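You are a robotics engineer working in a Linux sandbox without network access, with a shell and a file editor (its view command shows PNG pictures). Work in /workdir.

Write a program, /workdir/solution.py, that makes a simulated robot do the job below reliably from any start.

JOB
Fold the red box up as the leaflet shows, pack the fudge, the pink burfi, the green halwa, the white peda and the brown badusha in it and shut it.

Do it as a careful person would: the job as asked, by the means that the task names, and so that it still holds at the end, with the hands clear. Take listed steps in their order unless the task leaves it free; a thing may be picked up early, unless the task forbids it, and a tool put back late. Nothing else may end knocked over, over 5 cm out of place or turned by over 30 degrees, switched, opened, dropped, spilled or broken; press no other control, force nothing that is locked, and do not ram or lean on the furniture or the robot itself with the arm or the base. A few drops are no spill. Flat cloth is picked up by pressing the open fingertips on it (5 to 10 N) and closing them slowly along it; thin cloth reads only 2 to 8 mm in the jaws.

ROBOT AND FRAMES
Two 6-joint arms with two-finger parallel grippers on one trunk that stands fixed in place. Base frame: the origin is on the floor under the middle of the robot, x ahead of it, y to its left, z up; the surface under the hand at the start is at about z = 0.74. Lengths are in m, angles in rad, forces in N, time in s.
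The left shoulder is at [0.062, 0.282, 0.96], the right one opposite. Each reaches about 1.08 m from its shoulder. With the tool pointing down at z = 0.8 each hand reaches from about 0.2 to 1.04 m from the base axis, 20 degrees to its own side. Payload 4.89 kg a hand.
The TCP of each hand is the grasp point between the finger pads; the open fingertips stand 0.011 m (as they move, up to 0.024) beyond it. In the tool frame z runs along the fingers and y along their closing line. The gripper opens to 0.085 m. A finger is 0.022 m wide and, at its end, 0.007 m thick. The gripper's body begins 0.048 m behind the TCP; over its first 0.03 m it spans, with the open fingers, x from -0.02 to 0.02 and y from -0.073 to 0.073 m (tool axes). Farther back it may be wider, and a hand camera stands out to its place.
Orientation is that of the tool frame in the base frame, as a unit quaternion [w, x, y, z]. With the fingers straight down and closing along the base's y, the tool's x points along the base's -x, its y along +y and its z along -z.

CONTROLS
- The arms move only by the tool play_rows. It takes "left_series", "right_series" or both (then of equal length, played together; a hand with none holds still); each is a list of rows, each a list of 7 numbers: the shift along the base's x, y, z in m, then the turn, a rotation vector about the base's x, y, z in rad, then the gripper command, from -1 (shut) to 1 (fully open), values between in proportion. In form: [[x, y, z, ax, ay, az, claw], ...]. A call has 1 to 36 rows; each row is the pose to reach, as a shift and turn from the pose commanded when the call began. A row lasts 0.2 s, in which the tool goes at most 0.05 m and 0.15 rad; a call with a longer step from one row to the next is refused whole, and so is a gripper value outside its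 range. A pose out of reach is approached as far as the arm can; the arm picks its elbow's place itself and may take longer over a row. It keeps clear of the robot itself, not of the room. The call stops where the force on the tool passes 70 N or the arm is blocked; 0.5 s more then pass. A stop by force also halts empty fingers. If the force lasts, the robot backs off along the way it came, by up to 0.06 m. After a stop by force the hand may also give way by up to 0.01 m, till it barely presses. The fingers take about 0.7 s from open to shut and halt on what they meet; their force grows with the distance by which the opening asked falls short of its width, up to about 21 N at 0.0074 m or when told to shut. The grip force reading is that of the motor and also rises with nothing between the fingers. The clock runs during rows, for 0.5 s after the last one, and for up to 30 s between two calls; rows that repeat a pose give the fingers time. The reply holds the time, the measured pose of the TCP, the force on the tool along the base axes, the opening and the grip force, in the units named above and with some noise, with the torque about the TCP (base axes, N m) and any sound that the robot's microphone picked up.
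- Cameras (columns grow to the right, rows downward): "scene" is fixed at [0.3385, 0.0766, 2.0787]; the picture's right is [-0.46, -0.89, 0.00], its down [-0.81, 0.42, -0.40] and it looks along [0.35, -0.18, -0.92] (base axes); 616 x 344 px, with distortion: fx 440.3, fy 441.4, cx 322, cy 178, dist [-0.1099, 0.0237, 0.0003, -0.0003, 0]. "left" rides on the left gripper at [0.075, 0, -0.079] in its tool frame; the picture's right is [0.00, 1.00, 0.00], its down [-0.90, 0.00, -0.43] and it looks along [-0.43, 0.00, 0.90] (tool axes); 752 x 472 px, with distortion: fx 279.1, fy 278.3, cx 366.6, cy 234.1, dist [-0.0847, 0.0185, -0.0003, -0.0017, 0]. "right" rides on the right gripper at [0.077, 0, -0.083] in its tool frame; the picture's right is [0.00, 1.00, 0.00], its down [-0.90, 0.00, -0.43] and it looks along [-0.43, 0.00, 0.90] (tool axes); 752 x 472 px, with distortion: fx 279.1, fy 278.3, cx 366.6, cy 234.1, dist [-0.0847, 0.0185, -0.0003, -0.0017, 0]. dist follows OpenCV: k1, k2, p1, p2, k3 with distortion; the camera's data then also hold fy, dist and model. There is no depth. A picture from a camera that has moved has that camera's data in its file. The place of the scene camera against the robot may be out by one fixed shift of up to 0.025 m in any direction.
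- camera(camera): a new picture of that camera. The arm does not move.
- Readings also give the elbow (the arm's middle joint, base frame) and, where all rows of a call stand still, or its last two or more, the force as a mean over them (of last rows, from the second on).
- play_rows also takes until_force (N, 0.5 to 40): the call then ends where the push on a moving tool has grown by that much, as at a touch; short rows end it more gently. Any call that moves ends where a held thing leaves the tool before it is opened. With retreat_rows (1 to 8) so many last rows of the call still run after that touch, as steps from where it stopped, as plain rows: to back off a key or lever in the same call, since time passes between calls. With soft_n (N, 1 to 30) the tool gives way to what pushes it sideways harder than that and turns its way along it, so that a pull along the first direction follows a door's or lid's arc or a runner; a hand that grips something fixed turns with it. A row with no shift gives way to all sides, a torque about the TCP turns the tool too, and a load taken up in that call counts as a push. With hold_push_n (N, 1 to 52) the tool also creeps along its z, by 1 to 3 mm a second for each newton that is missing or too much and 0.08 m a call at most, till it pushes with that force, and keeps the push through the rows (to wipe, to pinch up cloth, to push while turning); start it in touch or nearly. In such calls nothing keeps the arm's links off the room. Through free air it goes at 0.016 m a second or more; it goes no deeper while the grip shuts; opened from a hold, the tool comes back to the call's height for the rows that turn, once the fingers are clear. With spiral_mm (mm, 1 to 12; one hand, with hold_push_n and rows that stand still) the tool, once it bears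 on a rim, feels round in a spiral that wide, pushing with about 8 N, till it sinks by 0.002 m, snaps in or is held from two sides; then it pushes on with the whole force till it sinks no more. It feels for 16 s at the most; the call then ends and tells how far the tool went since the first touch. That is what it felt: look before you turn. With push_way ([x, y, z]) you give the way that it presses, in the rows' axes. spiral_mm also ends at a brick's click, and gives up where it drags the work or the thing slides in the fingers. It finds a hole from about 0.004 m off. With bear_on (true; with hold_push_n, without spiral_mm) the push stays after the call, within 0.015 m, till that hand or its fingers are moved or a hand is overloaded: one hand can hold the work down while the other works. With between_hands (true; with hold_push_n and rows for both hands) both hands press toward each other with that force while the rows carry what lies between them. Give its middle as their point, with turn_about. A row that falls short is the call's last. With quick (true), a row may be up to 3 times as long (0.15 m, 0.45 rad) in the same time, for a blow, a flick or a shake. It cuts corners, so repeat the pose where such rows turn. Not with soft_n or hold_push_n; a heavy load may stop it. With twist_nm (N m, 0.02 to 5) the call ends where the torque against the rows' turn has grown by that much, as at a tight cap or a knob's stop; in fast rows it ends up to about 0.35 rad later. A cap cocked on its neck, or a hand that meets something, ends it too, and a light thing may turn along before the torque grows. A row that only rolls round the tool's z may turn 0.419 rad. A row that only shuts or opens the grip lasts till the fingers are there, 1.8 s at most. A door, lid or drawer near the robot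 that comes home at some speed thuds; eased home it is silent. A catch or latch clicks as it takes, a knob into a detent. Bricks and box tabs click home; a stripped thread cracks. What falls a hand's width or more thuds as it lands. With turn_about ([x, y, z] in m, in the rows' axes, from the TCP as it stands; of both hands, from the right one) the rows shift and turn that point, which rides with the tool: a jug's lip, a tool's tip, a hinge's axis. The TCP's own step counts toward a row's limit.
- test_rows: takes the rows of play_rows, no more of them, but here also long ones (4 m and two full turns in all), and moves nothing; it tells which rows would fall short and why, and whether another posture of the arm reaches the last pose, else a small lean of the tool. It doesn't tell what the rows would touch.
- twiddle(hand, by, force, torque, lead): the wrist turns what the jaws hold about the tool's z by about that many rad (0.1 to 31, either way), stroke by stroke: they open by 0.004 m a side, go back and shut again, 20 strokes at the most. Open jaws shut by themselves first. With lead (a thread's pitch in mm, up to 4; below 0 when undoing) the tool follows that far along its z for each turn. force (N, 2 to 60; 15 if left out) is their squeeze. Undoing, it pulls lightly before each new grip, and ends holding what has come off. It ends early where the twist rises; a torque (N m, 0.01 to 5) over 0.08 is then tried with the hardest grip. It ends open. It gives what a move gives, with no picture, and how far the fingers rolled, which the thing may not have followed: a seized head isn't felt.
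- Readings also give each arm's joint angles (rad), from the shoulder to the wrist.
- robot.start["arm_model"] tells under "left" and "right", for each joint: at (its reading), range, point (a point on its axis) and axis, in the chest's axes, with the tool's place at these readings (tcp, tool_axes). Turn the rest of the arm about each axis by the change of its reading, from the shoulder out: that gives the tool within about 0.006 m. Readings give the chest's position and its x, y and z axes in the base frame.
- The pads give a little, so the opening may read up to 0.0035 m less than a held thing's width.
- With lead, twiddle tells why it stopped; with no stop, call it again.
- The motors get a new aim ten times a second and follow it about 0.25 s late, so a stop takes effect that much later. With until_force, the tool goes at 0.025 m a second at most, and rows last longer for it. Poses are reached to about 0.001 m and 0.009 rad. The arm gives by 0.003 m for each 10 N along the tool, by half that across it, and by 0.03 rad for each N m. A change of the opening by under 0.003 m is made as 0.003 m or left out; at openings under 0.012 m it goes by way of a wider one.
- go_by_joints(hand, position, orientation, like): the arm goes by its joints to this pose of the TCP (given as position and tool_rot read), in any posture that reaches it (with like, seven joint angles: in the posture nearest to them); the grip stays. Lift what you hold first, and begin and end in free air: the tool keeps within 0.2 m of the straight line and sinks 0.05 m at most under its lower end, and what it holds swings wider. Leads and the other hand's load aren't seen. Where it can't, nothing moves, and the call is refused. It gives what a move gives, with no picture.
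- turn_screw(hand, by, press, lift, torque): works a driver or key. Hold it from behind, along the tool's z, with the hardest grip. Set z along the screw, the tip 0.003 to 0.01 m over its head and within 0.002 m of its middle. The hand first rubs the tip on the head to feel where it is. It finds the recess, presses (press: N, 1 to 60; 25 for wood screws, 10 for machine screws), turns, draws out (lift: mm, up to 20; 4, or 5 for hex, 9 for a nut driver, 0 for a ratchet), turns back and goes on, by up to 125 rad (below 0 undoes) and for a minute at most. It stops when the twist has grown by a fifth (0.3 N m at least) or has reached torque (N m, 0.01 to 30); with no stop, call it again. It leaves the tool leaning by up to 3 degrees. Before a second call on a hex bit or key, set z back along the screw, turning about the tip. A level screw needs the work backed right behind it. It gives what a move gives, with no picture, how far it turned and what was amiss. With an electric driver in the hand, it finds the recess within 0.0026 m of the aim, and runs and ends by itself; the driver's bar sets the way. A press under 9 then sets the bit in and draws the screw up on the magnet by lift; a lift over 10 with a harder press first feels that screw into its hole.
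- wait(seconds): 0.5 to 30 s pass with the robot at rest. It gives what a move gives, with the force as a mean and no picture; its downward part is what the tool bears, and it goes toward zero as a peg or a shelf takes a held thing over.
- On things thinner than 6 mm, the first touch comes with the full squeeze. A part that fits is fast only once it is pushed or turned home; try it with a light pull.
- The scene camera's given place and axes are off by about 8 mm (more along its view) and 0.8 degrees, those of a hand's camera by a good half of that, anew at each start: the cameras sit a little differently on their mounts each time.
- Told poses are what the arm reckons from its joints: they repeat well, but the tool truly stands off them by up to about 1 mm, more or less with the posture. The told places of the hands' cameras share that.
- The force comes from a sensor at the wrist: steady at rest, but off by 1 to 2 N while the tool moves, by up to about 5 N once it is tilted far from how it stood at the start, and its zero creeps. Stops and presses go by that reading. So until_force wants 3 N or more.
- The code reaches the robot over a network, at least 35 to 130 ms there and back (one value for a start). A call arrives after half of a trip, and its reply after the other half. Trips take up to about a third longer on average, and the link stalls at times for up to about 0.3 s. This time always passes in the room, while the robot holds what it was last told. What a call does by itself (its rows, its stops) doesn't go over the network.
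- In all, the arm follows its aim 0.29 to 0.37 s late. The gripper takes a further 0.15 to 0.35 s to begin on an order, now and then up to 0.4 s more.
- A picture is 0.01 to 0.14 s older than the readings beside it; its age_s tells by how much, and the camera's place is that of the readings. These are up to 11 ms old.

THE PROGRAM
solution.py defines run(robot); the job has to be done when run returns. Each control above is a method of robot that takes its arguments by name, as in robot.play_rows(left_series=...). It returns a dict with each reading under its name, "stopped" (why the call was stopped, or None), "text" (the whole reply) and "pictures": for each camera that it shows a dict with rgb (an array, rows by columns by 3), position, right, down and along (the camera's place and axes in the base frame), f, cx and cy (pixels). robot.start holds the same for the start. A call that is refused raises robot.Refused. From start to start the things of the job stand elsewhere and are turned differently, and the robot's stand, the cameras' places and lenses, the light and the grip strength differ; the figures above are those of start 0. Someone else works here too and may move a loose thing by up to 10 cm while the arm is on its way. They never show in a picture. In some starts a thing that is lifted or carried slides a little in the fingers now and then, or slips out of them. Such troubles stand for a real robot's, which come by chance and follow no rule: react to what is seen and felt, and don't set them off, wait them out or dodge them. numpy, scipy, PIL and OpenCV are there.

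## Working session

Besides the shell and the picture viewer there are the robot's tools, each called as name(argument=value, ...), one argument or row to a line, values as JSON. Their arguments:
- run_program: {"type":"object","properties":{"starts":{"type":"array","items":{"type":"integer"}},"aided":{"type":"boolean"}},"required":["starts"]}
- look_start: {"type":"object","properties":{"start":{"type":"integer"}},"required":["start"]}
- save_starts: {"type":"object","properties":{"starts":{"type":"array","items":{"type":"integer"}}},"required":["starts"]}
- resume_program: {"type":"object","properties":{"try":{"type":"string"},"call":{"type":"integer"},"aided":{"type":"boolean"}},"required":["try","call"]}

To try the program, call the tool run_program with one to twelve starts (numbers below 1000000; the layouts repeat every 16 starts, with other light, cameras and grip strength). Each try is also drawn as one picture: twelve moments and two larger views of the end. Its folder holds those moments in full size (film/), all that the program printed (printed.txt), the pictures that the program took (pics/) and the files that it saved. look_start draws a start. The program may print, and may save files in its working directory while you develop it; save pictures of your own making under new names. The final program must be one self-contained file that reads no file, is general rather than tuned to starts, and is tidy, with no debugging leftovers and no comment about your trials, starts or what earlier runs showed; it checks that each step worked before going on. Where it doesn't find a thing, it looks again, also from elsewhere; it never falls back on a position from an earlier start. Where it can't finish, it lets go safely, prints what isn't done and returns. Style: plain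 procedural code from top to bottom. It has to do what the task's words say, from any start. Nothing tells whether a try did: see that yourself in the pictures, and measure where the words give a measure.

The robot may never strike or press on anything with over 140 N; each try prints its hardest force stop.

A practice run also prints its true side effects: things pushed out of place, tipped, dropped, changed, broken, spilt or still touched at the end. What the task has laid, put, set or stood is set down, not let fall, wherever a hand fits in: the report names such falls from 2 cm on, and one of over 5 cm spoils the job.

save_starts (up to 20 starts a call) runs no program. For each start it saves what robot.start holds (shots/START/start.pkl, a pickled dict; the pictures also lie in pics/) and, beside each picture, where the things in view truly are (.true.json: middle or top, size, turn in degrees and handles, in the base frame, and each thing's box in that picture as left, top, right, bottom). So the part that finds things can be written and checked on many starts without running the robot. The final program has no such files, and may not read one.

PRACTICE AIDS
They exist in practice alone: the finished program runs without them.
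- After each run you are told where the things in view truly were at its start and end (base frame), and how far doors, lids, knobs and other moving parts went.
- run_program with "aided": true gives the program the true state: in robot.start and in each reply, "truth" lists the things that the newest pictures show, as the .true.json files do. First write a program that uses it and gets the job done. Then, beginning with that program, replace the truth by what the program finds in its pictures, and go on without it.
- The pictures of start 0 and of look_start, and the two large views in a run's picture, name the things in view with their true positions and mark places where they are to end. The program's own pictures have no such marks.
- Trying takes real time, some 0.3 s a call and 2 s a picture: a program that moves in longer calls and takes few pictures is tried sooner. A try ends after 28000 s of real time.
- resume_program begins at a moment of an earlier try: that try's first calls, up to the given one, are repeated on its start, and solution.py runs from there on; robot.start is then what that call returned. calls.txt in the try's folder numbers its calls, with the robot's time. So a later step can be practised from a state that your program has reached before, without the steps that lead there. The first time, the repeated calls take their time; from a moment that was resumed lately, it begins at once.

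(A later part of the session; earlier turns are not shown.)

```bash
cd /workdir; ls runs/065_start48/pics | head -40 | tr '\n' ' '; head -c 600 runs/065_start48/pics/$(ls runs/065_start48/pics | grep json | sed -n 5p); echo; head -50 runs/065_start48/calls.txt | cut -c1-40 | tr '\n' ';'
```

```text
000_left.json 000_left.png 000_right.json 000_right.png 000_scene.json 000_scene.png 003_left.json 003_left.png 004_right.json 004_right.png 005_scene.json 005_scene.png 008_left.json 008_left.png 009_right.json 009_right.png 010_scene.json 010_scene.png 017_left.json 017_left.png 018_right.json 018_right.png 019_scene.json 019_scene.png 023_left.json 023_left.png 024_right.json 024_right.png 025_scene.json 025_scene.png 027_left.json 027_left.png 028_right.json 028_right.png 029_scene.json 029_scene.png 035_left.json 035_left.png 036_right.json 036_right.png {"position": [0.6625, -0.2696, 1.2027], "right": [-0.0004, 1.0, -0.0001], "down": [0.9011, 0.0003, 0.4336], "along": [0.4336, 0.0, -0.9011], "f": 279.1, "cx": 366.6, "cy": 234.1, "fy": 278.3, "dist": [-0.0847, 0.0185, -0.0003, -0.0017, 0], "model": "radial", "age_s": 0.039}
1 1.2 s play_rows;2 2.9 s play_rows;3 2.9 s camera;4 3.1 s camera;5 3.2 s camera;6 12.2 s play_rows;7 12.3 s camera;8 12.4 s camera;9 12.5 s camera;10 15.1 s play_rows;11 16.0 s play_rows;12 18.2 s play_rows;13 20.4 s play_rows;14 22.6 s play_rows;15 22.7 s camera;16 22.8 s camera;17 22.9 s camera;18 26.6 s play_rows;19 28.5 s play_rows;20 28.6 s camera;21 28.7 s camera;22 28.9 s camera;23 30.6 s play_rows;24 30.6 s camera;25 30.8 s camera;26 30.9 s camera;27 32.6 s play_rows;28 34.8 s play_rows;29 36.1 s play_rows;30 38.3 s play_rows;31 38.3 s camera;32 38.5 s camera;33 38.6 s camera;34 40.7 s play_rows;35 42.6 s play_rows;36 42.7 s camera;37 42.8 s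 camera;38 42.9 s camera;39 46.9 s play_rows;40 46.9 s camera;41 47.1 s camera;42 47.2 s camera;43 51.2 s play_rows;44 51.2 s camera;45 51.4 s camera;46 51.5 s camera;47 55.4 s play_rows;48 55.5 s camera;49 55.6 s camera;50 55.8 s camera;
```

```bash
cd /workdir && cat src/25_look.py && cat runs/065_start48/printed.txt && ls runs/065_start48/pics
```

```text
# ---------------------------------------------------------------- keeping track of the things

def sees_box(views, box, bends):
    """Whether the pictures show red, and hardly any table, where the box is taken to be."""
    frames = panel_frames(box, bends)
    inside = np.concatenate([view["box"][silhouette(view, frames) > 0] for view in views])
    return (inside > 0).sum() > 1500 and (inside < 0).sum() < 0.15 * (inside > 0).sum()


def bent_creases():
    """The creases that have been bent and are still free to spring."""
    return [name for name, angle in world["bends"].items() if angle and name not in world["locked"]]


def look(*creases):
    """Find the box anew, wherever it has got to, and measure the named creases."""
    for yaws, reach in ((range(-24, 25, 6), 0.16), (range(0, 360, 6), 0.6), (range(0, 360, 6), 0.6)):
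        views = take("left", "right", "scene")
        box, bends = world["box"], world["bends"]
        found = search_box(views, box, yaws, reach)
        if apart(found, box) > 12:
            found = search_box(views, found, range(-4, 5, 2), 0.04)
            box = max((box, found), key=lambda pose: cover(views, pose, bends))
        bends = search_bends(views, box, bends, creases)
        box, bends, count = fit_box(views, box, bends, sorted({*creases, *bent_creases()}))
        if count > 80 and sees_box(views, box, bends):
            world["box"] = box
            world["bends"].update({name: bends[name] for name in creases})
            return views
        if reach > 0.5:
            stand_back()
        creases = [name for name in PANELS if name not in world["locked"]]
    raise Trouble("the box is not to be seen")


def stand_back():
    """Let go, and take both hands up to where their cameras have the whole table in view."""
    if world["taken from"] and holds_sweet(world["taken from"][0]):
        set_down(*world["taken from"])
    for hand in HANDS:
        if opening_of(hand) > 1.5 and grip_force(hand) > 1 or hand == "left" and world["pinching"]:
            set_jaws(hand, min(opening_of(hand) + 20, FULL_OPEN))
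    world.update({"pinching": False, "holding": None, "taken from": None, "white": {}})
    play({hand: [above(world[hand], 240)] for hand in HANDS}, step=25)
    play({"left": [(np.array([0.8, 0.17, 1.12]), DOWN, 0.0)], "right": [(np.array([0.74, -0.27, 1.12]), DOWN, 0.0)]})


def park(hand):
    """Take a hand out of the other's way, to a place beyond its own end of the box from which it sees the box."""
    pose = tips_at([300 if hand == "right" else -330, -40, 240], attitude(-90))
    if np.linalg.norm(world[hand][0] - pose[0]) > 0.03:
        move(hand, above(world[hand], 200), pose)


def overlook(*creases, u=60.0):
    """Look at the box with the right hand's camera from high above it."""
    pose = tips_at([u, 60, 200], attitude(-90))
    move("right", above(world["right"], 130), above(pose, 130))
    return look(*creases)


def reach_for(hand, pose, height=110.0):
    """Travel to a pose at the box while nothing holds it, with another look from just above."""
    start = world["box"]
    move(hand, above(world[hand], height), above(pose, height))
    look()
    if apart(start, world["box"]) > 15:
        raise Trouble("the box was moved")
    travel(hand, follow(pose, start, world["box"]), height)


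def find_sweets(views, names, reach=0.14):
    """Find these sweets anew, each near where it was seen last. Returns those that do not show."""
    found = {name: find_sweet(views, name, np.array(world["sweets"][name]), reach) for name in names}
    world["sweets"].update({name: pose for name, pose in found.items() if pose})
    return [name for name in names if not found[name]]


def note_tray(views):
    """The tray lies under the row of sweets. Keep points along its rim, and the sweets' own places."""
    middle = find_sweet(views, "green halwa", np.array([0.85, 0.1]), 0.7)
    if middle is None:
        return False
    found = {name: find_sweet(views, name, np.array(middle), 0.24) for name in SWEETS}
    if not all(pose or name == "white peda" for name, pose in found.items()):
        return False
    world["sweets"] = {name: pose or world["sweets"].get(name, middle) for name, pose in found.items()}
    places = np.array([pose[:2] for pose in world["sweets"].values()])
    along, across = np.linalg.svd(places - places.mean(axis=0))[2]
    rim = rim_marks(both_halves((-150, 60), (150, 60)), 10)[0][:, :2] / 1000
    world["tray"] = np.vstack([(places.min(axis=0) + places.max(axis=0)) / 2 + rim @ [along, across], places])
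    return True


def survey():
    """Find the blank, the table's near edge and the tray."""
    first = [digest(camera, picture) for camera, picture in world["robot"].start["pictures"].items()]
    stand_back()
    for shift in (0.07, -0.16, 0.0):
        views = take("left", "right", "scene")
        world["edge"] = find_edge(first + views)
        box = search_box(views, (0.75, -0.15, 0.0), range(0, 360, 6), 0.7)
        world["box"] = fit_box(views, box, world["bends"], calibrate=("left", "right", "scene"))[0]
        if sees_box(views, world["box"], world["bends"]) and note_tray(views):
            return
        play({hand: [(world[hand][0] + [shift, 0, 0], DOWN, 0.0)] for hand in HANDS})
    raise Trouble("the blank or a sweet is not to be seen")


def calibrate():
    """Work out how the cameras sit on their mounts, from views of the flat blank with the hands turned two ways."""
    for _ in range(3):
        views = []
        for left, right in (((-215, 0, 0), (330, 0, 180)), ((-150, 50, -90), (90, 70, -90))):
            poses = {"left": tips_at([*left[:2], 170], attitude(left[2], 15, 215)),
                     "right": tips_at([*right[:2], 180], attitude(right[2]))}
            play({hand: [above(world[hand], 130), poses[hand]] for hand in HANDS})
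            before = world["box"]
            views += look()
        if apart(before, world["box"]) < 10:
            for _ in range(2):
                world["box"] = fit_box(views, world["box"], world["bends"], calibrate=("left", "right", "scene"))[0]
            return
    raise Trouble("the blank does not lie still")


# ---------------------------------------------------------------- where to work

BLANK = [(-138, 138, 128), (-192, 328, 78), (138, 280, 115)]


def clearance(box, zones):
    """How far, in mm, the tray stays off these zones (from u, to u, half width) of a box at this pose."""
    u, v = ((world["tray"] - box[:2]) @ turn(UP, box[2])[:2, :2] * 1000).T
    return min(np.maximum.reduce([low - u, u - high, np.abs(v) - half]).min() for low, high, half in zones)


def best_place(duties, zones, depths, y):
    """The pose of the box, near this y and along the table's edge, at which the hands reach all their `duties`
    and the tray is out of the `zones`. `depths` are the distances from the edge to choose from, the best first."""
    def cost(box):
        spare = min(spare_reach(hand, follow(pose, world["box"], box)) for hand, pose in duties) * 1000
        return (max(0, 25 - spare) ** 2 + max(0, -clearance(box, zones)) ** 2 * 0.5 + abs(box[1] - y) * 300
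                + abs(off_edge(box[:2]) - depths[0]) * 3000 + abs(box[2] + 90 - angle) * 8)

    x, angle = world["edge"]
    places = [(x + (depth - side * sin(angle)) / cos(angle), side, angle - 90 + skew)
              for depth in depths for side in np.arange(-0.4, y + 0.05, 0.015) for skew in (-10, -5, 0, 5)]
    return min(places, key=cost)


def way_round(goal, zones):
    """Poses that take the box to `goal` without pushing the tray."""
    start = np.array(world["box"])
    goal = np.array([*goal[:2], start[2] + wrap(goal[2] - start[2])])

    def route(aside):
        via = (start + goal) / 2 + [0, -aside, 0]
        count = int(apart(start, goal) / 30 + aside / 0.015) + 1
        return [a + (b - a) * part for a, b in ((start, via), (via, goal)) for part in np.arange(1, count + 1) / count]

    return max((route(aside) for aside in np.arange(0, 0.13, 0.02)),
               key=lambda poses: min(8, *[clearance(pose, zones) for pose in poses]))
Stopped, since the blank does not lie still. Not done: laying the blank out, folding the near side, folding the far side, folding the near back ear, folding the far back ear, folding the far front ear, folding the near front ear, raising the front wall, rolling the inner wall over, locking the inner wall, drawing the box to the tray, folding the lid's near wing, folding the lid's far wing, folding the lid's flap, setting the near back ear, setting the far back ear, raising the back wall, pressing the front wall home, packing the fudge, packing the pink burfi, packing the green halwa, packing the white peda, packing the brown badusha, shutting the lid.
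000_left.json
000_left.png
000_right.json
000_right.png
000_scene.json
000_scene.png
003_left.json
003_left.png
004_right.json
004_right.png
005_scene.json
005_scene.png
008_left.json
008_left.png
009_right.json
009_right.png
010_scene.json
010_scene.png
017_left.json
017_left.png
018_right.json
018_right.png
019_scene.json
019_scene.png
023_left.json
023_left.png
024_right.json
024_right.png
025_scene.json
025_scene.png
027_left.json
027_left.png
028_right.json
028_right.png
029_scene.json
029_scene.png
035_left.json
035_left.png
036_right.json
036_right.png
037_scene.json
037_scene.png
040_left.json
040_left.png
041_right.json
041_right.png
042_scene.json
042_scene.png
044_left.json
044_left.png
045_right.json
045_right.png
046_scene.json
046_scene.png
048_left.json
048_left.png
049_right.json
049_right.png
050_scene.json
050_scene.png
052_left.json
052_left.png
053_right.json
053_right.png
054_scene.json
054_scene.png
056_left.json
056_left.png
057_right.json
057_right.png
058_scene.json
058_scene.png
060_left.json
060_left.png
061_right.json
061_right.png
062_scene.json
062_scene.png
064_left.json
064_left.png
065_right.json
065_right.png
066_scene.json
066_scene.png
069_left.json
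069_left.png
070_right.json
070_right.png
071_scene.json
071_scene.png
073_left.json
073_left.png
074_right.json
074_right.png
075_scene.json
075_scene.png
077_left.json
077_left.png
078_right.json
078_right.png
079_scene.json
079_scene.png
081_left.json
081_left.png
082_right.json
082_right.png
083_scene.json
083_scene.png
085_left.json
085_left.png
086_right.json
086_right.png
087_scene.json
087_scene.png
089_left.json
089_left.png
090_right.json
090_right.png
091_scene.json
091_scene.png
093_left.json
093_left.png
094_right.json
094_right.png
095_scene.json
095_scene.png
098_left.json
098_left.png
099_right.json
099_right.png
100_scene.json
100_scene.png
102_left.json
102_left.png
103_right.json
103_right.png
104_scene.json
104_scene.png
106_left.json
106_left.png
107_right.json
107_right.png
108_scene.json
108_scene.png
110_left.json
110_left.png
111_right.json
111_right.png
112_scene.json
112_scene.png
114_left.json
114_left.png
115_right.json
115_right.png
116_scene.json
116_scene.png
118_left.json
118_left.png
119_right.json
119_right.png
120_scene.json
120_scene.png
122_left.json
122_left.png
123_right.json
123_right.png
124_scene.json
124_scene.png
127_left.json
127_left.png
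128_right.json
128_right.png
129_scene.json
129_scene.png
131_left.json
131_left.png
132_right.json
132_right.png
133_scene.json
133_scene.png
135_left.json
135_left.png
136_right.json
136_right.png
137_scene.json
137_scene.png
139_left.json
139_left.png
140_right.json
140_right.png
141_scene.json
141_scene.png
143_left.json
143_left.png
144_right.json
144_right.png
145_scene.json
145_scene.png
147_left.json
147_left.png
148_right.json
148_right.png
149_scene.json
149_scene.png
151_left.json
151_left.png
152_right.json
152_right.png
153_scene.json
153_scene.png
```

```bash
cd /workdir && cat src/20_see.py && cat src/60_run.py && cat mk.sh
```

```text
# ---------------------------------------------------------------- pictures

def digest(camera, picture):
    """A picture with its colours taken relative to the table's, which cancels the light and the camera's cast."""
    view = dict(camera=camera, place=np.array(picture["position"]),
                axes=np.column_stack([picture[key] for key in ("right", "down", "along")]),
                focal=np.array([picture["f"], picture.get("fy", picture["f"])]),
                middle=np.array([picture["cx"], picture["cy"]]), dist=picture.get("dist", np.zeros(5)))
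    rgb = np.asarray(picture["rgb"], np.float32) + 1
    top = np.stack(np.meshgrid(np.arange(0.62, 0.98, 0.005), np.arange(-0.6, 0.4, 0.005), world["table"]), -1)
    colours = sample(rgb, project(view, top[:, :, 0])).reshape(-1, 3)
    colours = colours[(colours[:, 0] < 1.35 * colours[:, 1]) & (colours[:, 1] > 60)]
    if camera in world["white"]:
        colours = colours[np.ptp(np.log(colours / world["white"][camera]), axis=1) < 0.12]
    if len(colours) > 100:
        world["white"][camera] = np.median(colours[colours[:, 1] >= np.median(colours[:, 1])], axis=0)
    tint = rgb / world["white"].get(camera, np.percentile(rgb, 90, axis=(0, 1))).astype(np.float32)
    smooth = cv2.GaussianBlur(tint, (0, 0), 0.8)
    bright = smooth[..., 1]
    warm, blue = np.log(smooth[..., 0] / bright), np.log(smooth[..., 2] / bright)
    red = (warm > 0.5) & (blue > -0.2) & (smooth[..., 0] > 0.14)
    table = (np.abs(warm) < 0.12) & (blue > -0.2) & (blue < 0.08) & (bright > 0.4)
    view.update(tint=tint, bright=bright, warm=warm, blue=blue, redness=tint[..., 0] - tint[..., 1],
                box=red.astype(np.float32) - table)
    return view


def take(*cameras):
    return [digest(camera, world["robot"].camera(camera=camera)["pictures"][camera]) for camera in cameras]


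def project(view, points, mount=None):
    """The pixels of base-frame points. `mount` (mm and degrees) is how far the camera sits off its told place."""
    mount = world["mounts"][view["camera"]] if mount is None else mount
    local = (points - view["place"]) @ view["axes"] - mount[:3] / 1000
    local = local @ Rotation.from_rotvec(np.radians(mount[3:])).as_matrix()
    x, y = np.moveaxis(local[..., :2] / np.maximum(local[..., 2:], 0.005), -1, 0)
    k1, k2, p1, p2, k3 = view["dist"]
    r2 = np.minimum(x * x + y * y, 4.0)
    scale = 1 + r2 * (k1 + r2 * (k2 + r2 * k3))
    skew = 2 * np.clip(p1 * y + p2 * x, -0.02, 0.02)
    return np.stack([x * (scale + skew) + p2 * r2, y * (scale + skew) + p1 * r2], -1) * view["focal"] + view["middle"]


def sample(image, pixels):
    return cv2.remap(image, np.clip(pixels, -9, 9999).astype(np.float32), None, cv2.INTER_LINEAR)


def filled(outlines, size):
    mask = np.zeros(size, np.uint8)
    for outline in outlines:
        cv2.fillPoly(mask, [np.round(np.clip(outline, -4000, 4000) * 8).astype(np.int32)], 1, shift=3)
    return mask


CELL = 0.004
PLAN = np.stack(np.meshgrid(np.arange(0.3, 1.3, CELL), np.arange(-0.85, 0.7, CELL), indexing="ij"), -1)


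def from_above(view, image, height=0.0):
    """An image of this view, laid out on the cells of PLAN at `height` mm over the table."""
    level = np.full((*PLAN.shape[:2], 1), world["table"] + height / 1000)
    return sample(image, project(view, np.concatenate([PLAN, level], -1)))


def stencil(outlines, half):
    """Outlines (base x, y about their thing's origin) as a mask of cells, with the origin in its middle."""
    count = int(half / CELL)
    return filled([outline[:, 1::-1] / CELL + count for outline in outlines], (2 * count + 1,) * 2).astype(np.float32)


def matches(plan, mask):
    return cv2.filter2D(plan, -1, mask, borderType=cv2.BORDER_CONSTANT)


# ---------------------------------------------------------------- the box as hinged panels

def both_halves(*half):
    return [*half, *[(u, -v) for u, v in half[::-1]]]


SIDES = {-1: "near", 1: "far"}
ENDS = {-1: "front", 1: "back"}
WING = [(138.7, 72), (142.5, 83), (150, 92), (163, 102), (186.5, 114.5), (262, 114.5), (278.2, 72)]
EAR = [(78.5, 79.5), (137.4, 79.5), (137.4, 115.5), (117.5, 125.5), (78.5, 125.5)]
PANELS = {  # name: the panel it hangs on, a point of the crease, the azimuth away from the crease, the outline
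    "base": (None, (0, 0), 0, both_halves((-81.9, 76.5), (81.9, 76.5))),
    "front wall": ("base", (-81.9, 0), 180, both_halves((-132.8, 77.5), (-81.9, 77.5))),
    "wall top": ("front wall", (-132.8, 0), 180, both_halves((-139.7, 73.5), (-132.8, 73.5))),
    "inner wall": ("wall top", (-139.7, 0), 180,
                   both_halves((-188.5, 25), (-191.7, 25), (-191.7, 59), (-188.5, 59), (-188.5, 72.5), (-139.7, 72.5))),
    "back wall": ("base", (81.9, 0), 0, both_halves((81.9, 76), (133, 76))),
    "lid": ("back wall", (133, 0), 0, both_halves((133, 72), (285, 72))),
    "flap": ("lid", (285, 0), 0, both_halves((285, 66.7), (327.5, 55))),
    **{f"{name} wing": ("lid", (0, 72 * side), 90 * side, [(u, v * side) for u, v in WING])
       for side, name in SIDES.items()},
    **{f"{name} side": ("base", (0, 76.5 * side), 90 * side,
                        [(u, v * side) for u, v in ((-78.5, 76.5), (78.5, 76.5), (78.5, 127.5), (-78.5, 127.5))])
       for side, name in SIDES.items()},
    **{f"{name} {place} ear": (f"{name} side", (78.5 * end, 0), 90 - 90 * end, [(u * end, v * side) for u, v in EAR])
       for side, name in SIDES.items() for end, place in ENDS.items()},
}


def rim_marks(outline, pitch=5.0):
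    """Points along an outline, on the card's middle plane, and the outline's direction at each."""
    corners = np.array([(u, v, 1.5) for u, v in outline])
    points, ways = [], []
    for start, end in zip(corners, np.roll(corners, -1, axis=0)):
        length = np.linalg.norm(end - start)
        count = int(np.ceil(length / pitch))
        points += [start + (end - start) * part for part in (np.arange(count) + 0.5) / count]
        ways += [(end - start) / length] * count
    return np.array(points), np.array(ways)


RIMS = {name: rim_marks(panel[3]) for name, panel in PANELS.items()}
CORNERS = {name: np.array([(u, v, 1.5) for u, v in panel[3]]) for name, panel in PANELS.items()}


def panel_frames(box, bends):
    """For each panel the axes and the origin that take its flat points (mm) into the base frame."""
    frames = {}
    for name, (parent, crease, out, _) in PANELS.items():
        if parent is None:
            frames[name] = turn(UP, box[2]), on_box([0, 0, 0], box)
            continue
        axes, origin = frames[parent]
        bent, crease = axes @ turn(heading(out - 90), bends[name]), np.array([*crease, 1.5]) / 1000
        frames[name] = bent, origin + (axes - bent) @ crease
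    return frames


def on_face(frame, points, eye):
    """Flat points of a panel in the base frame, on the face of the card that is turned to `eye`."""
    axes, origin = frame
    return origin + (points + UP * 1.5 * np.sign((eye - origin) @ axes[:, 2] - 0.0015)) @ axes.T / 1000


def silhouette(view, frames):
    outlines = [project(view, on_face(frames[name], CORNERS[name], view["place"])) for name in PANELS]
    return filled(outlines, view["box"].shape)


def cover(views, box, bends):
    """The red pixels, less the table's, that the box would cover."""
    frames = panel_frames(box, bends)
    return sum(cv2.sumElems(cv2.copyTo(view["box"], silhouette(view, frames)))[0] for view in views)


def search_box(views, box, yaws, reach):
    """The pose, within `reach` of `box` and turned by one of `yaws`, at which the box covers most red."""
    plans = [from_above(view, view["box"]) for view in views]
    near = np.hypot(*np.moveaxis(PLAN - box[:2], -1, 0)) < reach
    best = (-np.inf, box)
    for yaw in box[2] + np.asarray(yaws):
        frames, total = panel_frames((*box[:2], yaw), world["bends"]), 0
        for view, plan in zip(views, plans):
            eye, shadows = view["place"], []
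            for name in PANELS:
                points = on_face(frames[name], CORNERS[name], eye) - eye
                stretch = np.clip((world["table"] - eye[2]) / np.minimum(points[:, 2:], -1e-3), 0, 3)
                shadows.append((eye + points * stretch)[:, :2] - box[:2])
            total = total + matches(plan, stencil(shadows, 0.4))
        cell = np.unravel_index(np.argmax(np.where(near, total, -np.inf)), near.shape)
        best = max(best, (total[cell], (*PLAN[cell], wrap(yaw))))
    return best[1]


def search_bends(views, box, bends, names):
    """Try each of the named creases at all angles, and keep the one that covers most red."""
    bends = dict(bends)
    for name in names:
        angles = np.append(bends[name], np.arange(-10.0 if "ear" in name else 0.0, 121, 6))
        scores = [cover(views, box, {**bends, name: angle}) - 3 * abs(angle - bends[name]) for angle in angles]
        bends[name] = angles[np.argmax(scores)]
    return bends


def edge_marks(view, frames, reach):
    """For the rim points on the box's silhouette: where, within `reach` pixels across the rim, the red ends."""
    mask = silhouette(view, frames)
    points, ahead = (np.concatenate([on_face(frames[name], RIMS[name][0] + RIMS[name][1] * step, view["place"])
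                                     for name in PANELS]) for step in (0, 1))
    pixels = project(view, points)
    along = project(view, ahead) - pixels
    outward = along[:, ::-1] * [1, -1] / (np.linalg.norm(along, axis=1, keepdims=True) + 1e-9)

    def across(image, steps):
        return sample(image, pixels[:, None] + outward[:, None] * np.asarray(steps, float)[None, :, None])

    outward *= np.where(across(mask, [2.5]) > 0, -1, 1)
    clear = (across(mask, [-3, -1.5, 2, 4, 6]) == [1, 1, 0, 0, 0]).all(axis=1)
    steps = np.arange(-reach - 4, reach + 4.1, 0.5)
    kind, redness, bright = (across(view[key], steps) for key in ("box", "redness", "bright"))
    drop = redness[:, 6:-10] - redness[:, 10:-6]
    fits = (kind[:, 3:-13] > 0.5) & (kind[:, 14:-2] < 0.5) & (np.minimum(bright[:, 13:-3], bright[:, 16:]) > 0.33)
    peak = np.argmax(drop * fits * (1 - 0.3 * np.abs(steps[8:-8]) / reach), axis=1)
    rows = np.arange(len(peak))
    around = np.clip(peak[:, None] + np.arange(-3, 4), 0, drop.shape[1] - 1)
    weights = np.maximum(drop[rows[:, None], around] - 0.4 * drop[rows, peak, None], 1e-6)
    offset = (weights * steps[8:-8][around]).sum(axis=1) / weights.sum(axis=1)
    keep = np.flatnonzero(clear & fits[rows, peak] & (drop[rows, peak] > 0.06))
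    return keep, outward[keep], (pixels + outward * offset[:, None])[keep]


def fit_box(views, box, bends, free=(), calibrate=()):
    """Fit the box's pose, the `free` creases and the mounts of the cameras in `calibrate` to the red edges.

    Returns the pose, the creases' angles and the count of edge points that agree with them.
    """
    def unpack(values):
        mounts = dict(zip(calibrate, values[3 + len(free):].reshape(-1, 6)))
        return (*values[:2] / 1000, values[2]), {**bends, **dict(zip(free, values[3:]))}, {**world["mounts"], **mounts}

    def misses(values):
        pose, angles, mounts = unpack(values)
        frames, gaps = panel_frames(pose, angles), []
        for view, (keep, outward, found) in zip(views, marks):
            points = np.concatenate([on_face(frames[name], RIMS[name][0], view["place"]) for name in PANELS])[keep]
            gap = ((project(view, points, mounts[view["camera"]]) - found) * outward).sum(axis=1) / (reach / 8)
            gaps.append(np.sign(gap) * np.sqrt(np.log1p(gap ** 2)))
        return np.concatenate([*gaps, (values - expected) / spread])

    shape = [box[0] * 1000, box[1] * 1000, box[2], *[bends[name] for name in free]]
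    expected = np.concatenate([shape, np.zeros(6 * len(calibrate))])
    spread = np.array([8, 8, 3, *[8] * len(free), *[2, 2, 2, 0.2, 0.2, 0.2] * len(calibrate)])
    values = np.concatenate([shape, *[world["mounts"][camera] for camera in calibrate]])
    for reach in (14, 8, 4):
        frames = panel_frames(*unpack(values)[:2])
        marks = [edge_marks(view, frames, reach) for view in views]
        fit = least_squares(misses, values, x_scale=spread, max_nfev=12, ftol=1e-4)
        values, world["mounts"] = fit.x, unpack(fit.x)[2]
    return *unpack(values)[:2], int((np.abs(fit.fun[:-len(values)]) < 1.3).sum())


# ---------------------------------------------------------------- the job

STEPS = [
    ("laying the blank out", lay_out),
    *[(f"folding the {SIDES[side]} side", fold_side, side) for side in SIDES],
    *[(f"folding the {SIDES[side]} {ENDS[end]} ear", fold_ear, end, side)
      for end, side in ((1, -1), (1, 1), (-1, 1), (-1, -1))],
    ("raising the front wall", raise_front),
    ("rolling the inner wall over", roll_front),
    ("locking the inner wall", click_front),
    ("drawing the box to the tray", bring_over),
    *[(f"folding the lid's {SIDES[side]} wing", fold_wing, side) for side in SIDES],
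    ("folding the lid's flap", fold_flap),
    *[(f"setting the {SIDES[side]} back ear", crimp_ear, side) for side in SIDES],
    ("raising the back wall", raise_back_wall),
    ("pressing the front wall home", seat_front),
    *[(f"packing the {name}", pack_sweet, name) for name in SWEETS],
    ("shutting the lid", shut_lid),
]


def run(robot):
    world.update({"robot": robot, "reply": robot.start, "table": TABLE_Z, "heard": "", "white": {}, "sweets": {},
                  "holding": None, "pinching": False, "taken from": None, "laden": False,
                  "mounts": {camera: np.zeros(6) for camera in (*HANDS, "scene")},
                  "bends": dict.fromkeys(PANELS, 0.0), "locked": ["base"]})
    world.update({hand: (*measured(hand), FULL_OPEN) for hand in HANDS})
    to_do = list(STEPS)
    try:
        survey()
        while to_do:
            persist(*to_do[0][1:])
            to_do.pop(0)
        print("The box is folded, packed and shut.")
    except (Trouble, robot.Refused) as trouble:
        print(f"Stopped, since {trouble}. Not done: {', '.join(step[0] for step in to_do)}.")
        stand_back()
#!/bin/bash
cd /workdir
if [ "$1" = final ]; then cat src/*.py > solution.py; else cat src/*.py dev/wrap.py dev/state.py dev/exp.py > solution.py; fi
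python3 -m py_compile solution.py && wc -l solution.py
```

```bash
cd /workdir && cat dev/wrap.py && cat dev/exp.py && cat dev/state.py | head -20 && sed -n 1,140p src/30_fold.py
```

```text
# ================= development wrapper =================
import pickle, sys
np.set_printoptions(suppress=True, linewidth=200)
TRUE = {}
SHORTN = {'right side': 'RS', 'left side': 'LS', 'right front ear': 'RFE', 'left front ear': 'LFE', 'right back ear': 'RBE', 'left back ear': 'LBE',
          'front wall': 'FW', 'wall top': 'WT', 'inner wall': 'IW', 'back wall': 'BW', 'lid': 'LID', 'lid flap': 'FLAP', 'right lid wing': 'RW', 'left lid wing': 'LW'}
LOG = []
class Spy:
    def __init__(s, robot):
        s.r = robot; s.start = robot.start; s.Refused = robot.Refused; s.n = OFFSET; s.shown = {}
        s.take(robot.start)
    def take(s, r):
        for t in r.get('truth', []): TRUE[t['name']] = t
    def __getattr__(s, name):
        f = getattr(s.r, name)
        def call(**kw):
            r = f(**kw); s.n += 1; s.take(r)
            fr = sys._getframe(1); names = []
            while fr and fr.f_code.co_name != 'run':
                if fr.f_code.co_name not in ('play', 'move', 'go', 'work', '<listcomp>'): names.append(fr.f_code.co_name)
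                fr = fr.f_back
            line = '%d t%.0f %s ' % (s.n, r.get('clock', 0), '<'.join(names[:2]))
            if name == 'camera':
                pickle.dump(dict(pic=r['pictures'][kw['camera']], truth=r.get('truth'), box=world.get('box'), reply={k: v for k, v in world['reply'].items() if k not in ('pictures', 'truth')}, by=names), open('c%03d.pkl' % s.n, 'wb'))
                line += 'CAM ' + kw['camera'] + ' '
            elif 'box' in world:
                for h in HANDS:
                    if h + '_series' in kw or name == 'wait':
                        w, x, y, z = r[h + '_tool_rot']; A = Rotation.from_quat([x, y, z, w]).as_matrix()
                        p = in_box(np.array(r[h + '_position']) + A[:, 2] * tip_reach(r[h + '_grip_width'] * 1000))
                        line += '%s(%.1f %.1f %.1f) F(%.1f %.1f %.1f) ' % (h[0], *p, *(box_axes().T @ r[h + '_ft_force']))
                        if r[h + '_grip_width'] > 0.001: line += 'w%.1f g%.1f ' % (r[h + '_grip_width'] * 1000, r[h + '_finger_force'])
            for t in r.get('truth', []):
                if t['name'] == 'red box' and 'box' in world: v = '(%.0f %.0f %.0f y%.0f t%.0f)' % (*in_box(t['centre']), wrap(t['yaw'] + 90 - world['box'][2]), t['tilt']); k = 'box'
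                elif 'now' in t: v = '%d' % round(t['now']); k = SHORTN.get(t['name'][8:], t['name'])
                else: continue
                if s.shown.get(k, '0') != v: line += '%s=%s ' % (k, v); s.shown[k] = v
            extra = [l for l in r['text'].split('\n') if not l.startswith(('left_', 'right_', 'chest', 'clock', 'truth', 'pictures', 'taken')) and 'joints allow' not in l]
            line += ' '.join(extra).replace('the force on the tool changed by as much as was asked; the commanded pose now lies on the row\'s line, as far along as the tool got', 'touch').replace('stopped in row', 'STOP')[:170]
            if name == 'play_rows' or '=' in line: open('log.txt', 'a').write(line + '\n')
            return r
        return call

def see(*cams):
    for c in cams: world['robot'].camera(camera=c)

def angles():
    print({SHORTN[k[8:]]: round(t['now']) for k, t in TRUE.items() if 'now' in t and k[8:] in SHORTN})

MINE = {'near side': 'right side', 'far side': 'left side', 'near front ear': 'right front ear', 'far front ear': 'left front ear', 'near back ear': 'right back ear', 'far back ear': 'left back ear',
        'flap': 'lid flap', 'near wing': 'right lid wing', 'far wing': 'left lid wing'}
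def note(*a): open('log.txt', 'a').write(' '.join(map(str, a)) + '\n')
_look, _fit_box, _sees_box, _stand_back = look, fit_box, sees_box, stand_back
DBG = {}
def fit_box(*a, **k):
    r = _fit_box(*a, **k); DBG['count'] = r[2]; return r
def sees_box(views, box, bends):
    frames = panel_frames(box, bends)
    inside = np.concatenate([view["box"][silhouette(view, frames) > 0] for view in views])
    DBG['share'] = (inside < 0).sum() / max(1, (inside > 0).sum()); ok = _sees_box(views, box, bends)
    if not ok: note('  !! sees_box fails', DBG, np.round(box, 3))
    return ok
def look(*creases):
    views = _look(*creases); line = '  LOOK n%d s%.3f ' % (DBG['count'], DBG['share'])
    if 'red box' in TRUE:
        t = TRUE['red box']; line += 'err(%.1f %.1f y%.1f) ' % (*in_box(t['centre'])[:2], wrap(t['yaw'] + 90 - world['box'][2]))
    for n, a in world['bends'].items():
        t = TRUE.get('red box ' + MINE.get(n, n))
        if n == 'base': continue
        if n in creases or (t and 'now' in t and abs(t['now'] - a) > 8): line += '%s %.0f/%s ' % (SHORTN[MINE.get(n, n)], a, t and round(t['now']))
    note(line); save_world(); return views
def save_world():
    pickle.dump({k: v for k, v in world.items() if k not in ('robot', 'reply')}, open('w%03d.pkl' % world['robot'].n, 'wb'))
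def stand_back():
    e = sys.exc_info()[1]
    if e: note('  !! TROUBLE', e)
    _stand_back()
_find_sweets = find_sweets
def find_sweets(views, names, *a):
    r = _find_sweets(views, names, *a); line = '  SWEET '
    for n in names:
        p, t = world['sweets'][n], TRUE.get(n)
        if n in r: line += n + ' NONE '
        elif t: line += '%s err(%.1f %.1f y%.0f) at(%.0f %.0f %.0f t%.0f) ' % (n[-5:], (p[0] - t['centre'][0]) * 1000, (p[1] - t['centre'][1]) * 1000, 0 if n in ROUND else wrap(p[2] - t['yaw'], 90), *in_box(t['centre']), t['tilt'])
    note(line); save_world(); return r

_squeeze = squeeze
def squeeze(hand):
    f = _squeeze(hand); note('  SQ %.1f>%.1f/%.1f' % (world[hand][2], opening_of(hand), f)); return f
_persist, _run = persist, run
import time
def persist(step, *a):
    world['step'] = [t[1:] for t in STEPS].index((step, *a)); save_world()
    note('STEP', world['step'], step.__name__, *a, 'call', world['robot'].n, 'cpu %.0f' % time.process_time())
    try: _persist(step, *a)
    except Trouble as e:
        note('  !! FAILED', e); raise
    if world['step'] >= LAST: world['step'] += 1; save_world(); note('STEP', world['step'], 'end call', world['robot'].n); angles(); raise Done
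class Done(Exception): pass
def run(robot):
    robot = Spy(robot)
    try:
        if STATE is None: return _run(robot)
        world.update(pickle.loads(STATE), robot=robot, reply=robot.start)
        if 'left_position' not in robot.start: world['reply'] = robot.wait(seconds=0.5)
        patch()
        try:
            for t in STEPS[world['step']:]: persist(*t[1:])
        except Trouble as e: print('FAILED', e); stand_back()
    except Done: pass

LAST = 99
def patch(): pass

STATE = None; OFFSET = 0


# ---------------------------------------------------------------- folding

SHUT = -1


def persist(step, *arguments):
    """Do a step, which raises Trouble where it has not worked. After trouble let go, look and try it again."""
    for tries_left in (3, 2, 1, 0):
        try:
            return step(*arguments)
        except Trouble:
            if not tries_left:
                raise
            stand_back()
            look(*bent_creases())


def expect(name, angle, least):
    """Look whether the crease that was just bent, to spring back to `angle`, stands at `least` degrees or more."""
    world["bends"][name] = angle
    overlook(name, u=200.0 if PANELS[name][0] == "lid" else 60.0)
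    if world["bends"][name] < least:
        raise Trouble(f"the {name} stands at only {world['bends'][name]:.0f} degrees")


def leaning_in(hand, spot, least):
    """The pose with the shut fingertips just over a spot of the card, leaning to the shoulder as far as need be."""
    toward = azimuth_of(SHOULDERS[hand] - on_box([*spot, 0]))
    for lean in range(least, 41, 5):
        axes = attitude(180, lean, toward, 0)
        pose = tips_at([*spot, 10 + tip_drop(axes)], axes)
        if spare_reach(hand, above(pose, 110)) > 0.03:
            break
    return pose


def slide_blank(slack=12.0):
    """Drag the blank to its working place with one hand pressing on each end, unless it lies within `slack` mm."""
    for again in range(5):
        goal, start = world["place"], world["box"]
        if apart(start, goal) < slack + 3 * again:
            return
        if world["holding"]:
            let_go()
        spots = {"left": (-162, 0) if world["bends"]["front wall"] + world["bends"]["inner wall"] < 12 else (-15, 0),
                 "right": max([(215, 0), (215, 50), (215, -50), (150, 50), (150, -50)],
                              key=lambda spot: min(off_edge(on_box([*spot, 0])), 0.04))}
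        poses = {"left": leaning_in("left", spots["left"], 25), "right": leaning_in("right", spots["right"], 10)}
        play({hand: [above(world[hand], 110), above(poses[hand], 110)] for hand in HANDS})
        look()
        if apart(start, world["box"]) > 15:
            continue
        for hand in HANDS:
            go(hand, poses[hand])
            if not feel(hand, -UP, 16):
                raise Trouble("no card under the sliding hand")
        look()
        held = {hand: tips(hand) * [1, 1, 0] for hand in HANDS}
        if any(np.hypot(*(held[hand][:2] - spots[hand])) > 20 for hand in HANDS):
            raise Trouble("the blank was moved")
        stations = [world["box"]] * 3 + way_round(goal, BLANK)
        routes = {hand: [(world[hand][0] + on_box(held[hand], box) - on_box(held[hand]), *world[hand][1:])
                         for box in stations] for hand in HANDS}
        play(routes, step=12, hold_push_n=7, push_way=push_way(-UP))
        play({hand: [shifted(hand, UP * 40), shifted(hand, UP * 110)] for hand in HANDS}, step=20)
        world["box"] = goal
        look()
    if apart(world["box"], world["place"]) > slack + 23:
        raise Trouble("the blank does not slide to its working place")


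def lay_out():
    """Slide the blank to where both hands reach all that is to be folded."""
    duties = [("right", tips_at([55, 152, 30], attitude(-90))),
              ("right", tips_at([-85, 118, 85], attitude(0))),
              ("left", tips_at([-60, 0, 80], rolling_axes(0))),
              ("left", tips_at([-50, 0, 110], attitude(-90, 35, 200)))]
    world["place"] = best_place(duties, [(-148, 148, 150), (-240, 340, 88)], np.arange(0.155, 0.11, -0.01), -0.19)
    slide_blank()
    calibrate()


def hold(hand, spot, axes, newtons=45.0):
    """Set the shut fingers on the card at `spot` and leave them pressing on it, unless they are there."""
    if world["holding"] == (hand, spot):
        return
    let_go()
    reach_for(hand, tips_at([*spot, 9 + tip_drop(axes)], axes))
    if not feel(hand, -UP, 14):
        raise Trouble("no card under the holding hand")
    bear_down(hand, newtons)
    check_hold(hand, spot)


def check_hold(hand, spot):
    world["holding"] = hand, spot
    look()
    if np.hypot(*(tips(hand)[:2] - spot)) > 15:
        raise Trouble("the box was moved")


def let_go():
    if world["holding"]:
        let_up(world["holding"][0])
    if world["pinching"]:
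        set_jaws("left", 30)
        let_up("left", 60)
    world.update(holding=None, pinching=False)


def raise_edge(hand, hinge, out, length, axes, top=45.0, newtons=18.0):
    """Bend a flat flap up by `top` degrees by the friction of the fingers' back, pressed against its edge.

    The flap's crease runs through `hinge` (u, v), and it lies `length` mm from there toward the azimuth `out`.
    A pull toward the robot lifts the fingertips, so at a far edge they are kept pressed on the table.
    """
    hinge, way, far = np.array([*hinge, 0.0]), heading(out), out == 90
    gap, sink, touch, dip = (14, 1.2, 7, 0.3) if far else (10, 0.5, 3, 0.1)
    beside = hinge + way * (length + gap) + UP * tip_drop(axes)
    travel(hand, tips_at(beside + UP * 6, axes))
    if not feel(hand, -UP, 9, 3):
        move(hand, tips_at(beside - UP, axes), step=3)
    level = world[hand][0][2] - sink / 1000
    if far:
        move(hand, shifted(hand, -UP * sink), loaded=True)
    feel(hand, -way, gap - 1, touch)
    low = np.array([*world[hand][0][:2], level]), *world[hand][1:]
    move(hand, *[low] * 5, hold_push_n=newtons, push_way=push_way(-way - dip * UP))
    angles = np.linspace(0, top, int(top / 10) + 2)
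    for low, high in zip(angles, angles[1:]):
        if np.linalg.norm(force(hand)) < 0.5 * newtons:
            break
        middle = (low + high) / 2
        chord = (UP * cos(middle) - way * sin(middle)) * length * np.radians(high - low)
        move(hand, shifted(hand, chord), step=np.linalg.norm(chord) / 5, hold_push_n=newtons,
             push_way=push_way(-way * cos(middle) - UP * sin(middle)))
    move(hand, shifted(hand, way * (length * (1 - cos(top)) + 20)), step=8)
```

```bash
cd /workdir && cat src/10_motion.py; head -40 runs/065_start48/calls.txt
```

```text
"""Fold the sweet box as its leaflet shows, pack the five sweets in it and shut it.

Places on the box are given in its own frame, in mm: u runs from the front wall (-) to the lid (+),
v across it (+ away from the robot) and z up from the table. Azimuths are degrees from u toward v.
"""
import cv2
import numpy as np
from scipy.optimize import least_squares
from scipy.spatial.transform import Rotation

HANDS = ("left", "right")
UP = np.array([0.0, 0.0, 1.0])
DOWN = np.diag([-1.0, 1.0, -1.0])
SHOULDERS = {"left": np.array([0.06, 0.42, 0.96]), "right": np.array([0.06, -0.42, 0.96])}
TABLE_Z = 0.74
FULL_OPEN = 85.0

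world = {}


class Trouble(Exception):
    """A step that did not work and cannot be put right."""


# ---------------------------------------------------------------- geometry

def sin(degrees):
    return np.sin(np.radians(degrees))


def cos(degrees):
    return np.cos(np.radians(degrees))


def heading(azimuth):
    return np.array([cos(azimuth), sin(azimuth), 0.0])


def azimuth_of(way):
    return np.degrees(np.arctan2(way[1], way[0]))


def ray(elevation):
    return np.array([cos(elevation), 0.0, sin(elevation)])


def turn(axis, degrees):
    return Rotation.from_rotvec(np.radians(degrees) * np.asarray(axis, float)).as_matrix()


def turn_between(start, end):
    return Rotation.from_matrix(end @ start.T).as_rotvec()


def wrap(degrees, period=360.0):
    return (degrees + period / 2) % period - period / 2


def box_axes():
    return turn(UP, world["box"][2])


def on_box(point, box=None):
    """The base-frame place of a point given in mm in the frame of the box, which stands at (x, y, yaw)."""
    x, y, yaw = world["box"] if box is None else box
    return np.array([x, y, world["table"]]) + np.asarray(point, float) @ turn(UP, yaw).T / 1000


def in_box(place):
    return (np.asarray(place) - on_box([0, 0, 0])) @ box_axes() * 1000


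def apart(one, other):
    """How far apart, in mm, two poses of the box put its ends."""
    ends = [[-140, 0, 0], [280, 0, 0]]
    return np.linalg.norm(on_box(ends, one) - on_box(ends, other), axis=1).max() * 1000


def follow(pose, before, after):
    """A hand's pose at the box, taken along as the box goes from one pose to another."""
    spin = turn(UP, after[2] - before[2])
    return on_box([0, 0, 0], after) + spin @ (pose[0] - on_box([0, 0, 0], before)), spin @ pose[1], pose[2]


def attitude(camera, lean=0.0, toward=0.0, yaw=None):
    """Tool axes with the camera on the side `camera` and the wrist leaning by `lean` to the side `toward`."""
    yaw = world["box"][2] if yaw is None else yaw
    return turn(heading(yaw + toward + 90), lean) @ turn(UP, yaw + camera + 180) @ DOWN


def tip_reach(opening):
    """How far the fingertips stand beyond the TCP, in m, at this opening in mm."""
    return np.interp(opening, [0, 20, 42.5, 65, 85], [0.024, 0.0236, 0.0217, 0.0174, 0.011])


def tip_drop(axes, normal=UP):
    """How far, in mm, the middle of the shut fingertips stands off a face (normal in base axes) that they touch."""
    across, thick = abs(axes[:, 0] @ normal), abs(axes[:, 1] @ normal)
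    return 6 * across + 6.5 * thick + 5 * (1 - np.sqrt(max(0.0, 1 - across ** 2)))


def tips_at(point, axes, opening=0.0):
    """The pose (TCP, axes, opening) that has the middle between the fingertips at this point of the box."""
    return on_box(point) - axes[:, 2] * tip_reach(opening), axes, opening


def above(pose, height):
    """The pose, raised as far as it takes to have the fingertips `height` mm over the table."""
    return np.array([*pose[0][:2], max(pose[0][2], world["table"] + height / 1000 + 0.024)]), *pose[1:]


def twist(hand, pose):
    """By how many degrees the hand's camera is turned off the side of its shoulder."""
    return wrap(azimuth_of(pose[1][:, 0]) - azimuth_of(SHOULDERS[hand] - pose[0]))


def spare_reach(hand, pose):
    """How much farther, in m, the arm could stretch from this pose."""
    wrist = pose[0] - pose[1][:, 2] * 0.242 - SHOULDERS[hand]
    offset = np.sign(SHOULDERS[hand][1]) * np.arcsin(0.134 / np.hypot(*wrist[:2]))
    normal = heading(azimuth_of(wrist) + np.degrees(offset) + 90)
    wrist, link = wrist - normal * (wrist @ normal), np.cross(normal, pose[1][:, 2])
    return 0.817 - min(np.linalg.norm(wrist + link * sign / np.linalg.norm(link)) for sign in (-0.1, 0.1))


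# ---------------------------------------------------------------- moving the arms

def measured(hand):
    reply = world["reply"]
    w, x, y, z = reply[hand + "_tool_rot"]
    return np.array(reply[hand + "_position"]), Rotation.from_quat([x, y, z, w]).as_matrix()


def tips(hand):
    """Where the fingertips are, in the frame of the box."""
    place, axes = measured(hand)
    return in_box(place + axes[:, 2] * tip_reach(opening_of(hand)))


def opening_of(hand):
    return world["reply"][hand + "_grip_width"] * 1000


def grip_force(hand):
    return world["reply"][hand + "_finger_force"]


def force(hand):
    return np.array(world["reply"][hand + "_ft_force"])


def resync(hand):
    """Take the measured pose for the commanded one, where the two have come apart."""
    place, axes = measured(hand)
    aim, aim_axes, opening = world[hand]
    if np.linalg.norm(turn_between(axes, aim_axes)) < 0.02:
        axes = aim_axes
    world[hand] = (place if np.linalg.norm(place - aim) > 0.0012 else aim, axes, opening)


def play(routes, step=40.0, swing=7.5, loaded=False, **options):
    """Lead each hand of `routes` through its poses, in rows of at most `step` mm and `swing` degrees.

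    `loaded` says that the hands end up bearing on something. Returns why the move was stopped, or None.
    """
    rows = {hand: [] for hand in routes}
    last = {hand: world[hand] for hand in routes}
    for index in range(max(len(route) for route in routes.values())):
        goal = {hand: route[min(index, len(route) - 1)] for hand, route in routes.items()}
        shift = {hand: goal[hand][0] - last[hand][0] for hand in routes}
        spin = {hand: turn_between(last[hand][1], goal[hand][1]) for hand in routes}
        need = [max(np.linalg.norm(shift[hand]) * 1000 / step, np.degrees(np.linalg.norm(spin[hand])) / swing)
                for hand in routes]
        count = max(1, int(np.ceil(max(need) - 1e-6)))
        for hand in routes:
            for part in np.arange(1, count + 1) / count:
                rows[hand].append((last[hand][0] + shift[hand] * part,
                                   Rotation.from_rotvec(spin[hand] * part).as_matrix() @ last[hand][1], goal[hand][2]))
        last = goal
    for first in range(0, len(next(iter(rows.values()))), 36):
        series = {}
        for hand in routes:
            place, axes, _ = world[hand]
            batch = rows[hand][first:first + 36]
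            series[hand + "_series"] = [[*map(float, p - place), *map(float, turn_between(axes, a)),
                                         float(np.clip(2 * o / FULL_OPEN - 1, -1, 1))] for p, a, o in batch]
            world[hand] = batch[-1]
        world["reply"] = reply = world["robot"].play_rows(**series, **options)
        world["heard"] += reply["text"]
        for hand in routes:
            if reply["stopped"] or not loaded or "hold_push_n" in options:
                resync(hand)
        if reply["stopped"]:
            return reply["stopped"]
    return None


def move(hand, *poses, **options):
    return play({hand: poses}, **options)


def shifted(hand, shift):
    """The hand's commanded pose, shifted by so many mm along the axes of the box."""
    place, axes, opening = world[hand]
    return place + box_axes() @ np.asarray(shift, float) / 1000, axes, opening


def go(hand, *poses, **options):
    """A move through free air that has to arrive."""
    stopped = move(hand, *poses, **options)
    if not stopped and np.linalg.norm(measured(hand)[0] - poses[-1][0]) > 0.0012:
        stopped = move(hand, poses[-1])
    if stopped or np.linalg.norm(measured(hand)[0] - poses[-1][0]) > 0.004:
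        raise Trouble(f"the {hand} hand did not get to its place ({stopped or 'out of reach'})")


def work(hand, *poses, **options):
    """A move that bears on the card. Where the card leaves the fingers, which ends a call, it goes on from there."""
    for _ in range(4):
        if not move(hand, *poses, loaded=True, **options):
            return
        if "left the tool" not in world["reply"]["text"]:
            break
        poses = poses[np.argmin([np.linalg.norm(pose[0] - world[hand][0]) for pose in poses]):]
    raise Trouble(f"the {hand} hand was blocked")


def travel(hand, pose, height=110.0):
    """Rise till the fingertips are `height` mm over the table, cross over and come down to the pose."""
    go(hand, above(world[hand], height), above(pose, height), pose)


def set_jaws(hand, opening):
    move(hand, (*world[hand][:2], float(opening)), loaded=True)


def feel(hand, way, reach, newtons=4.0):
    """Creep up to `reach` mm along `way` (box axes) till the fingers touch something."""
    return bool(move(hand, shifted(hand, np.asarray(way, float) * reach), step=1.5, until_force=newtons))


def push_way(way):
    return [float(part) for part in box_axes() @ way / np.linalg.norm(way)]


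def bear_down(hand, newtons):
    """Leave the hand pressing down, and ease off the sideways push that the arm's give adds to that."""
    options = dict(hold_push_n=newtons, push_way=push_way(-UP), bear_on=True)
    move(hand, *[world[hand]] * 6, **options)
    sideways = box_axes().T @ force(hand) * [1, 1, 0]
    if np.linalg.norm(sideways) > 3:
        eased = shifted(hand, sideways * 0.25)
        move(hand, *[eased] * 4, **options)


def let_up(hand, height=45.0):
    move(hand, shifted(hand, UP * height), step=10)
1 1.2 s play_rows
2 2.9 s play_rows
3 2.9 s camera
4 3.1 s camera
5 3.2 s camera
6 12.2 s play_rows
7 12.3 s camera
8 12.4 s camera
9 12.5 s camera
10 15.1 s play_rows
11 16.0 s play_rows
12 18.2 s play_rows
13 20.4 s play_rows
14 22.6 s play_rows
15 22.7 s camera
16 22.8 s camera
17 22.9 s camera
18 26.6 s play_rows
19 28.5 s play_rows
20 28.6 s camera
21 28.7 s camera
22 28.9 s camera
23 30.6 s play_rows
24 30.6 s camera
25 30.8 s camera
26 30.9 s camera
27 32.6 s play_rows
28 34.8 s play_rows
29 36.1 s play_rows
30 38.3 s play_rows
31 38.3 s camera
32 38.5 s camera
33 38.6 s camera
34 40.7 s play_rows
35 42.6 s play_rows
36 42.7 s camera
37 42.8 s camera
38 42.9 s camera
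39 46.9 s play_rows
40 46.9 s camera
```

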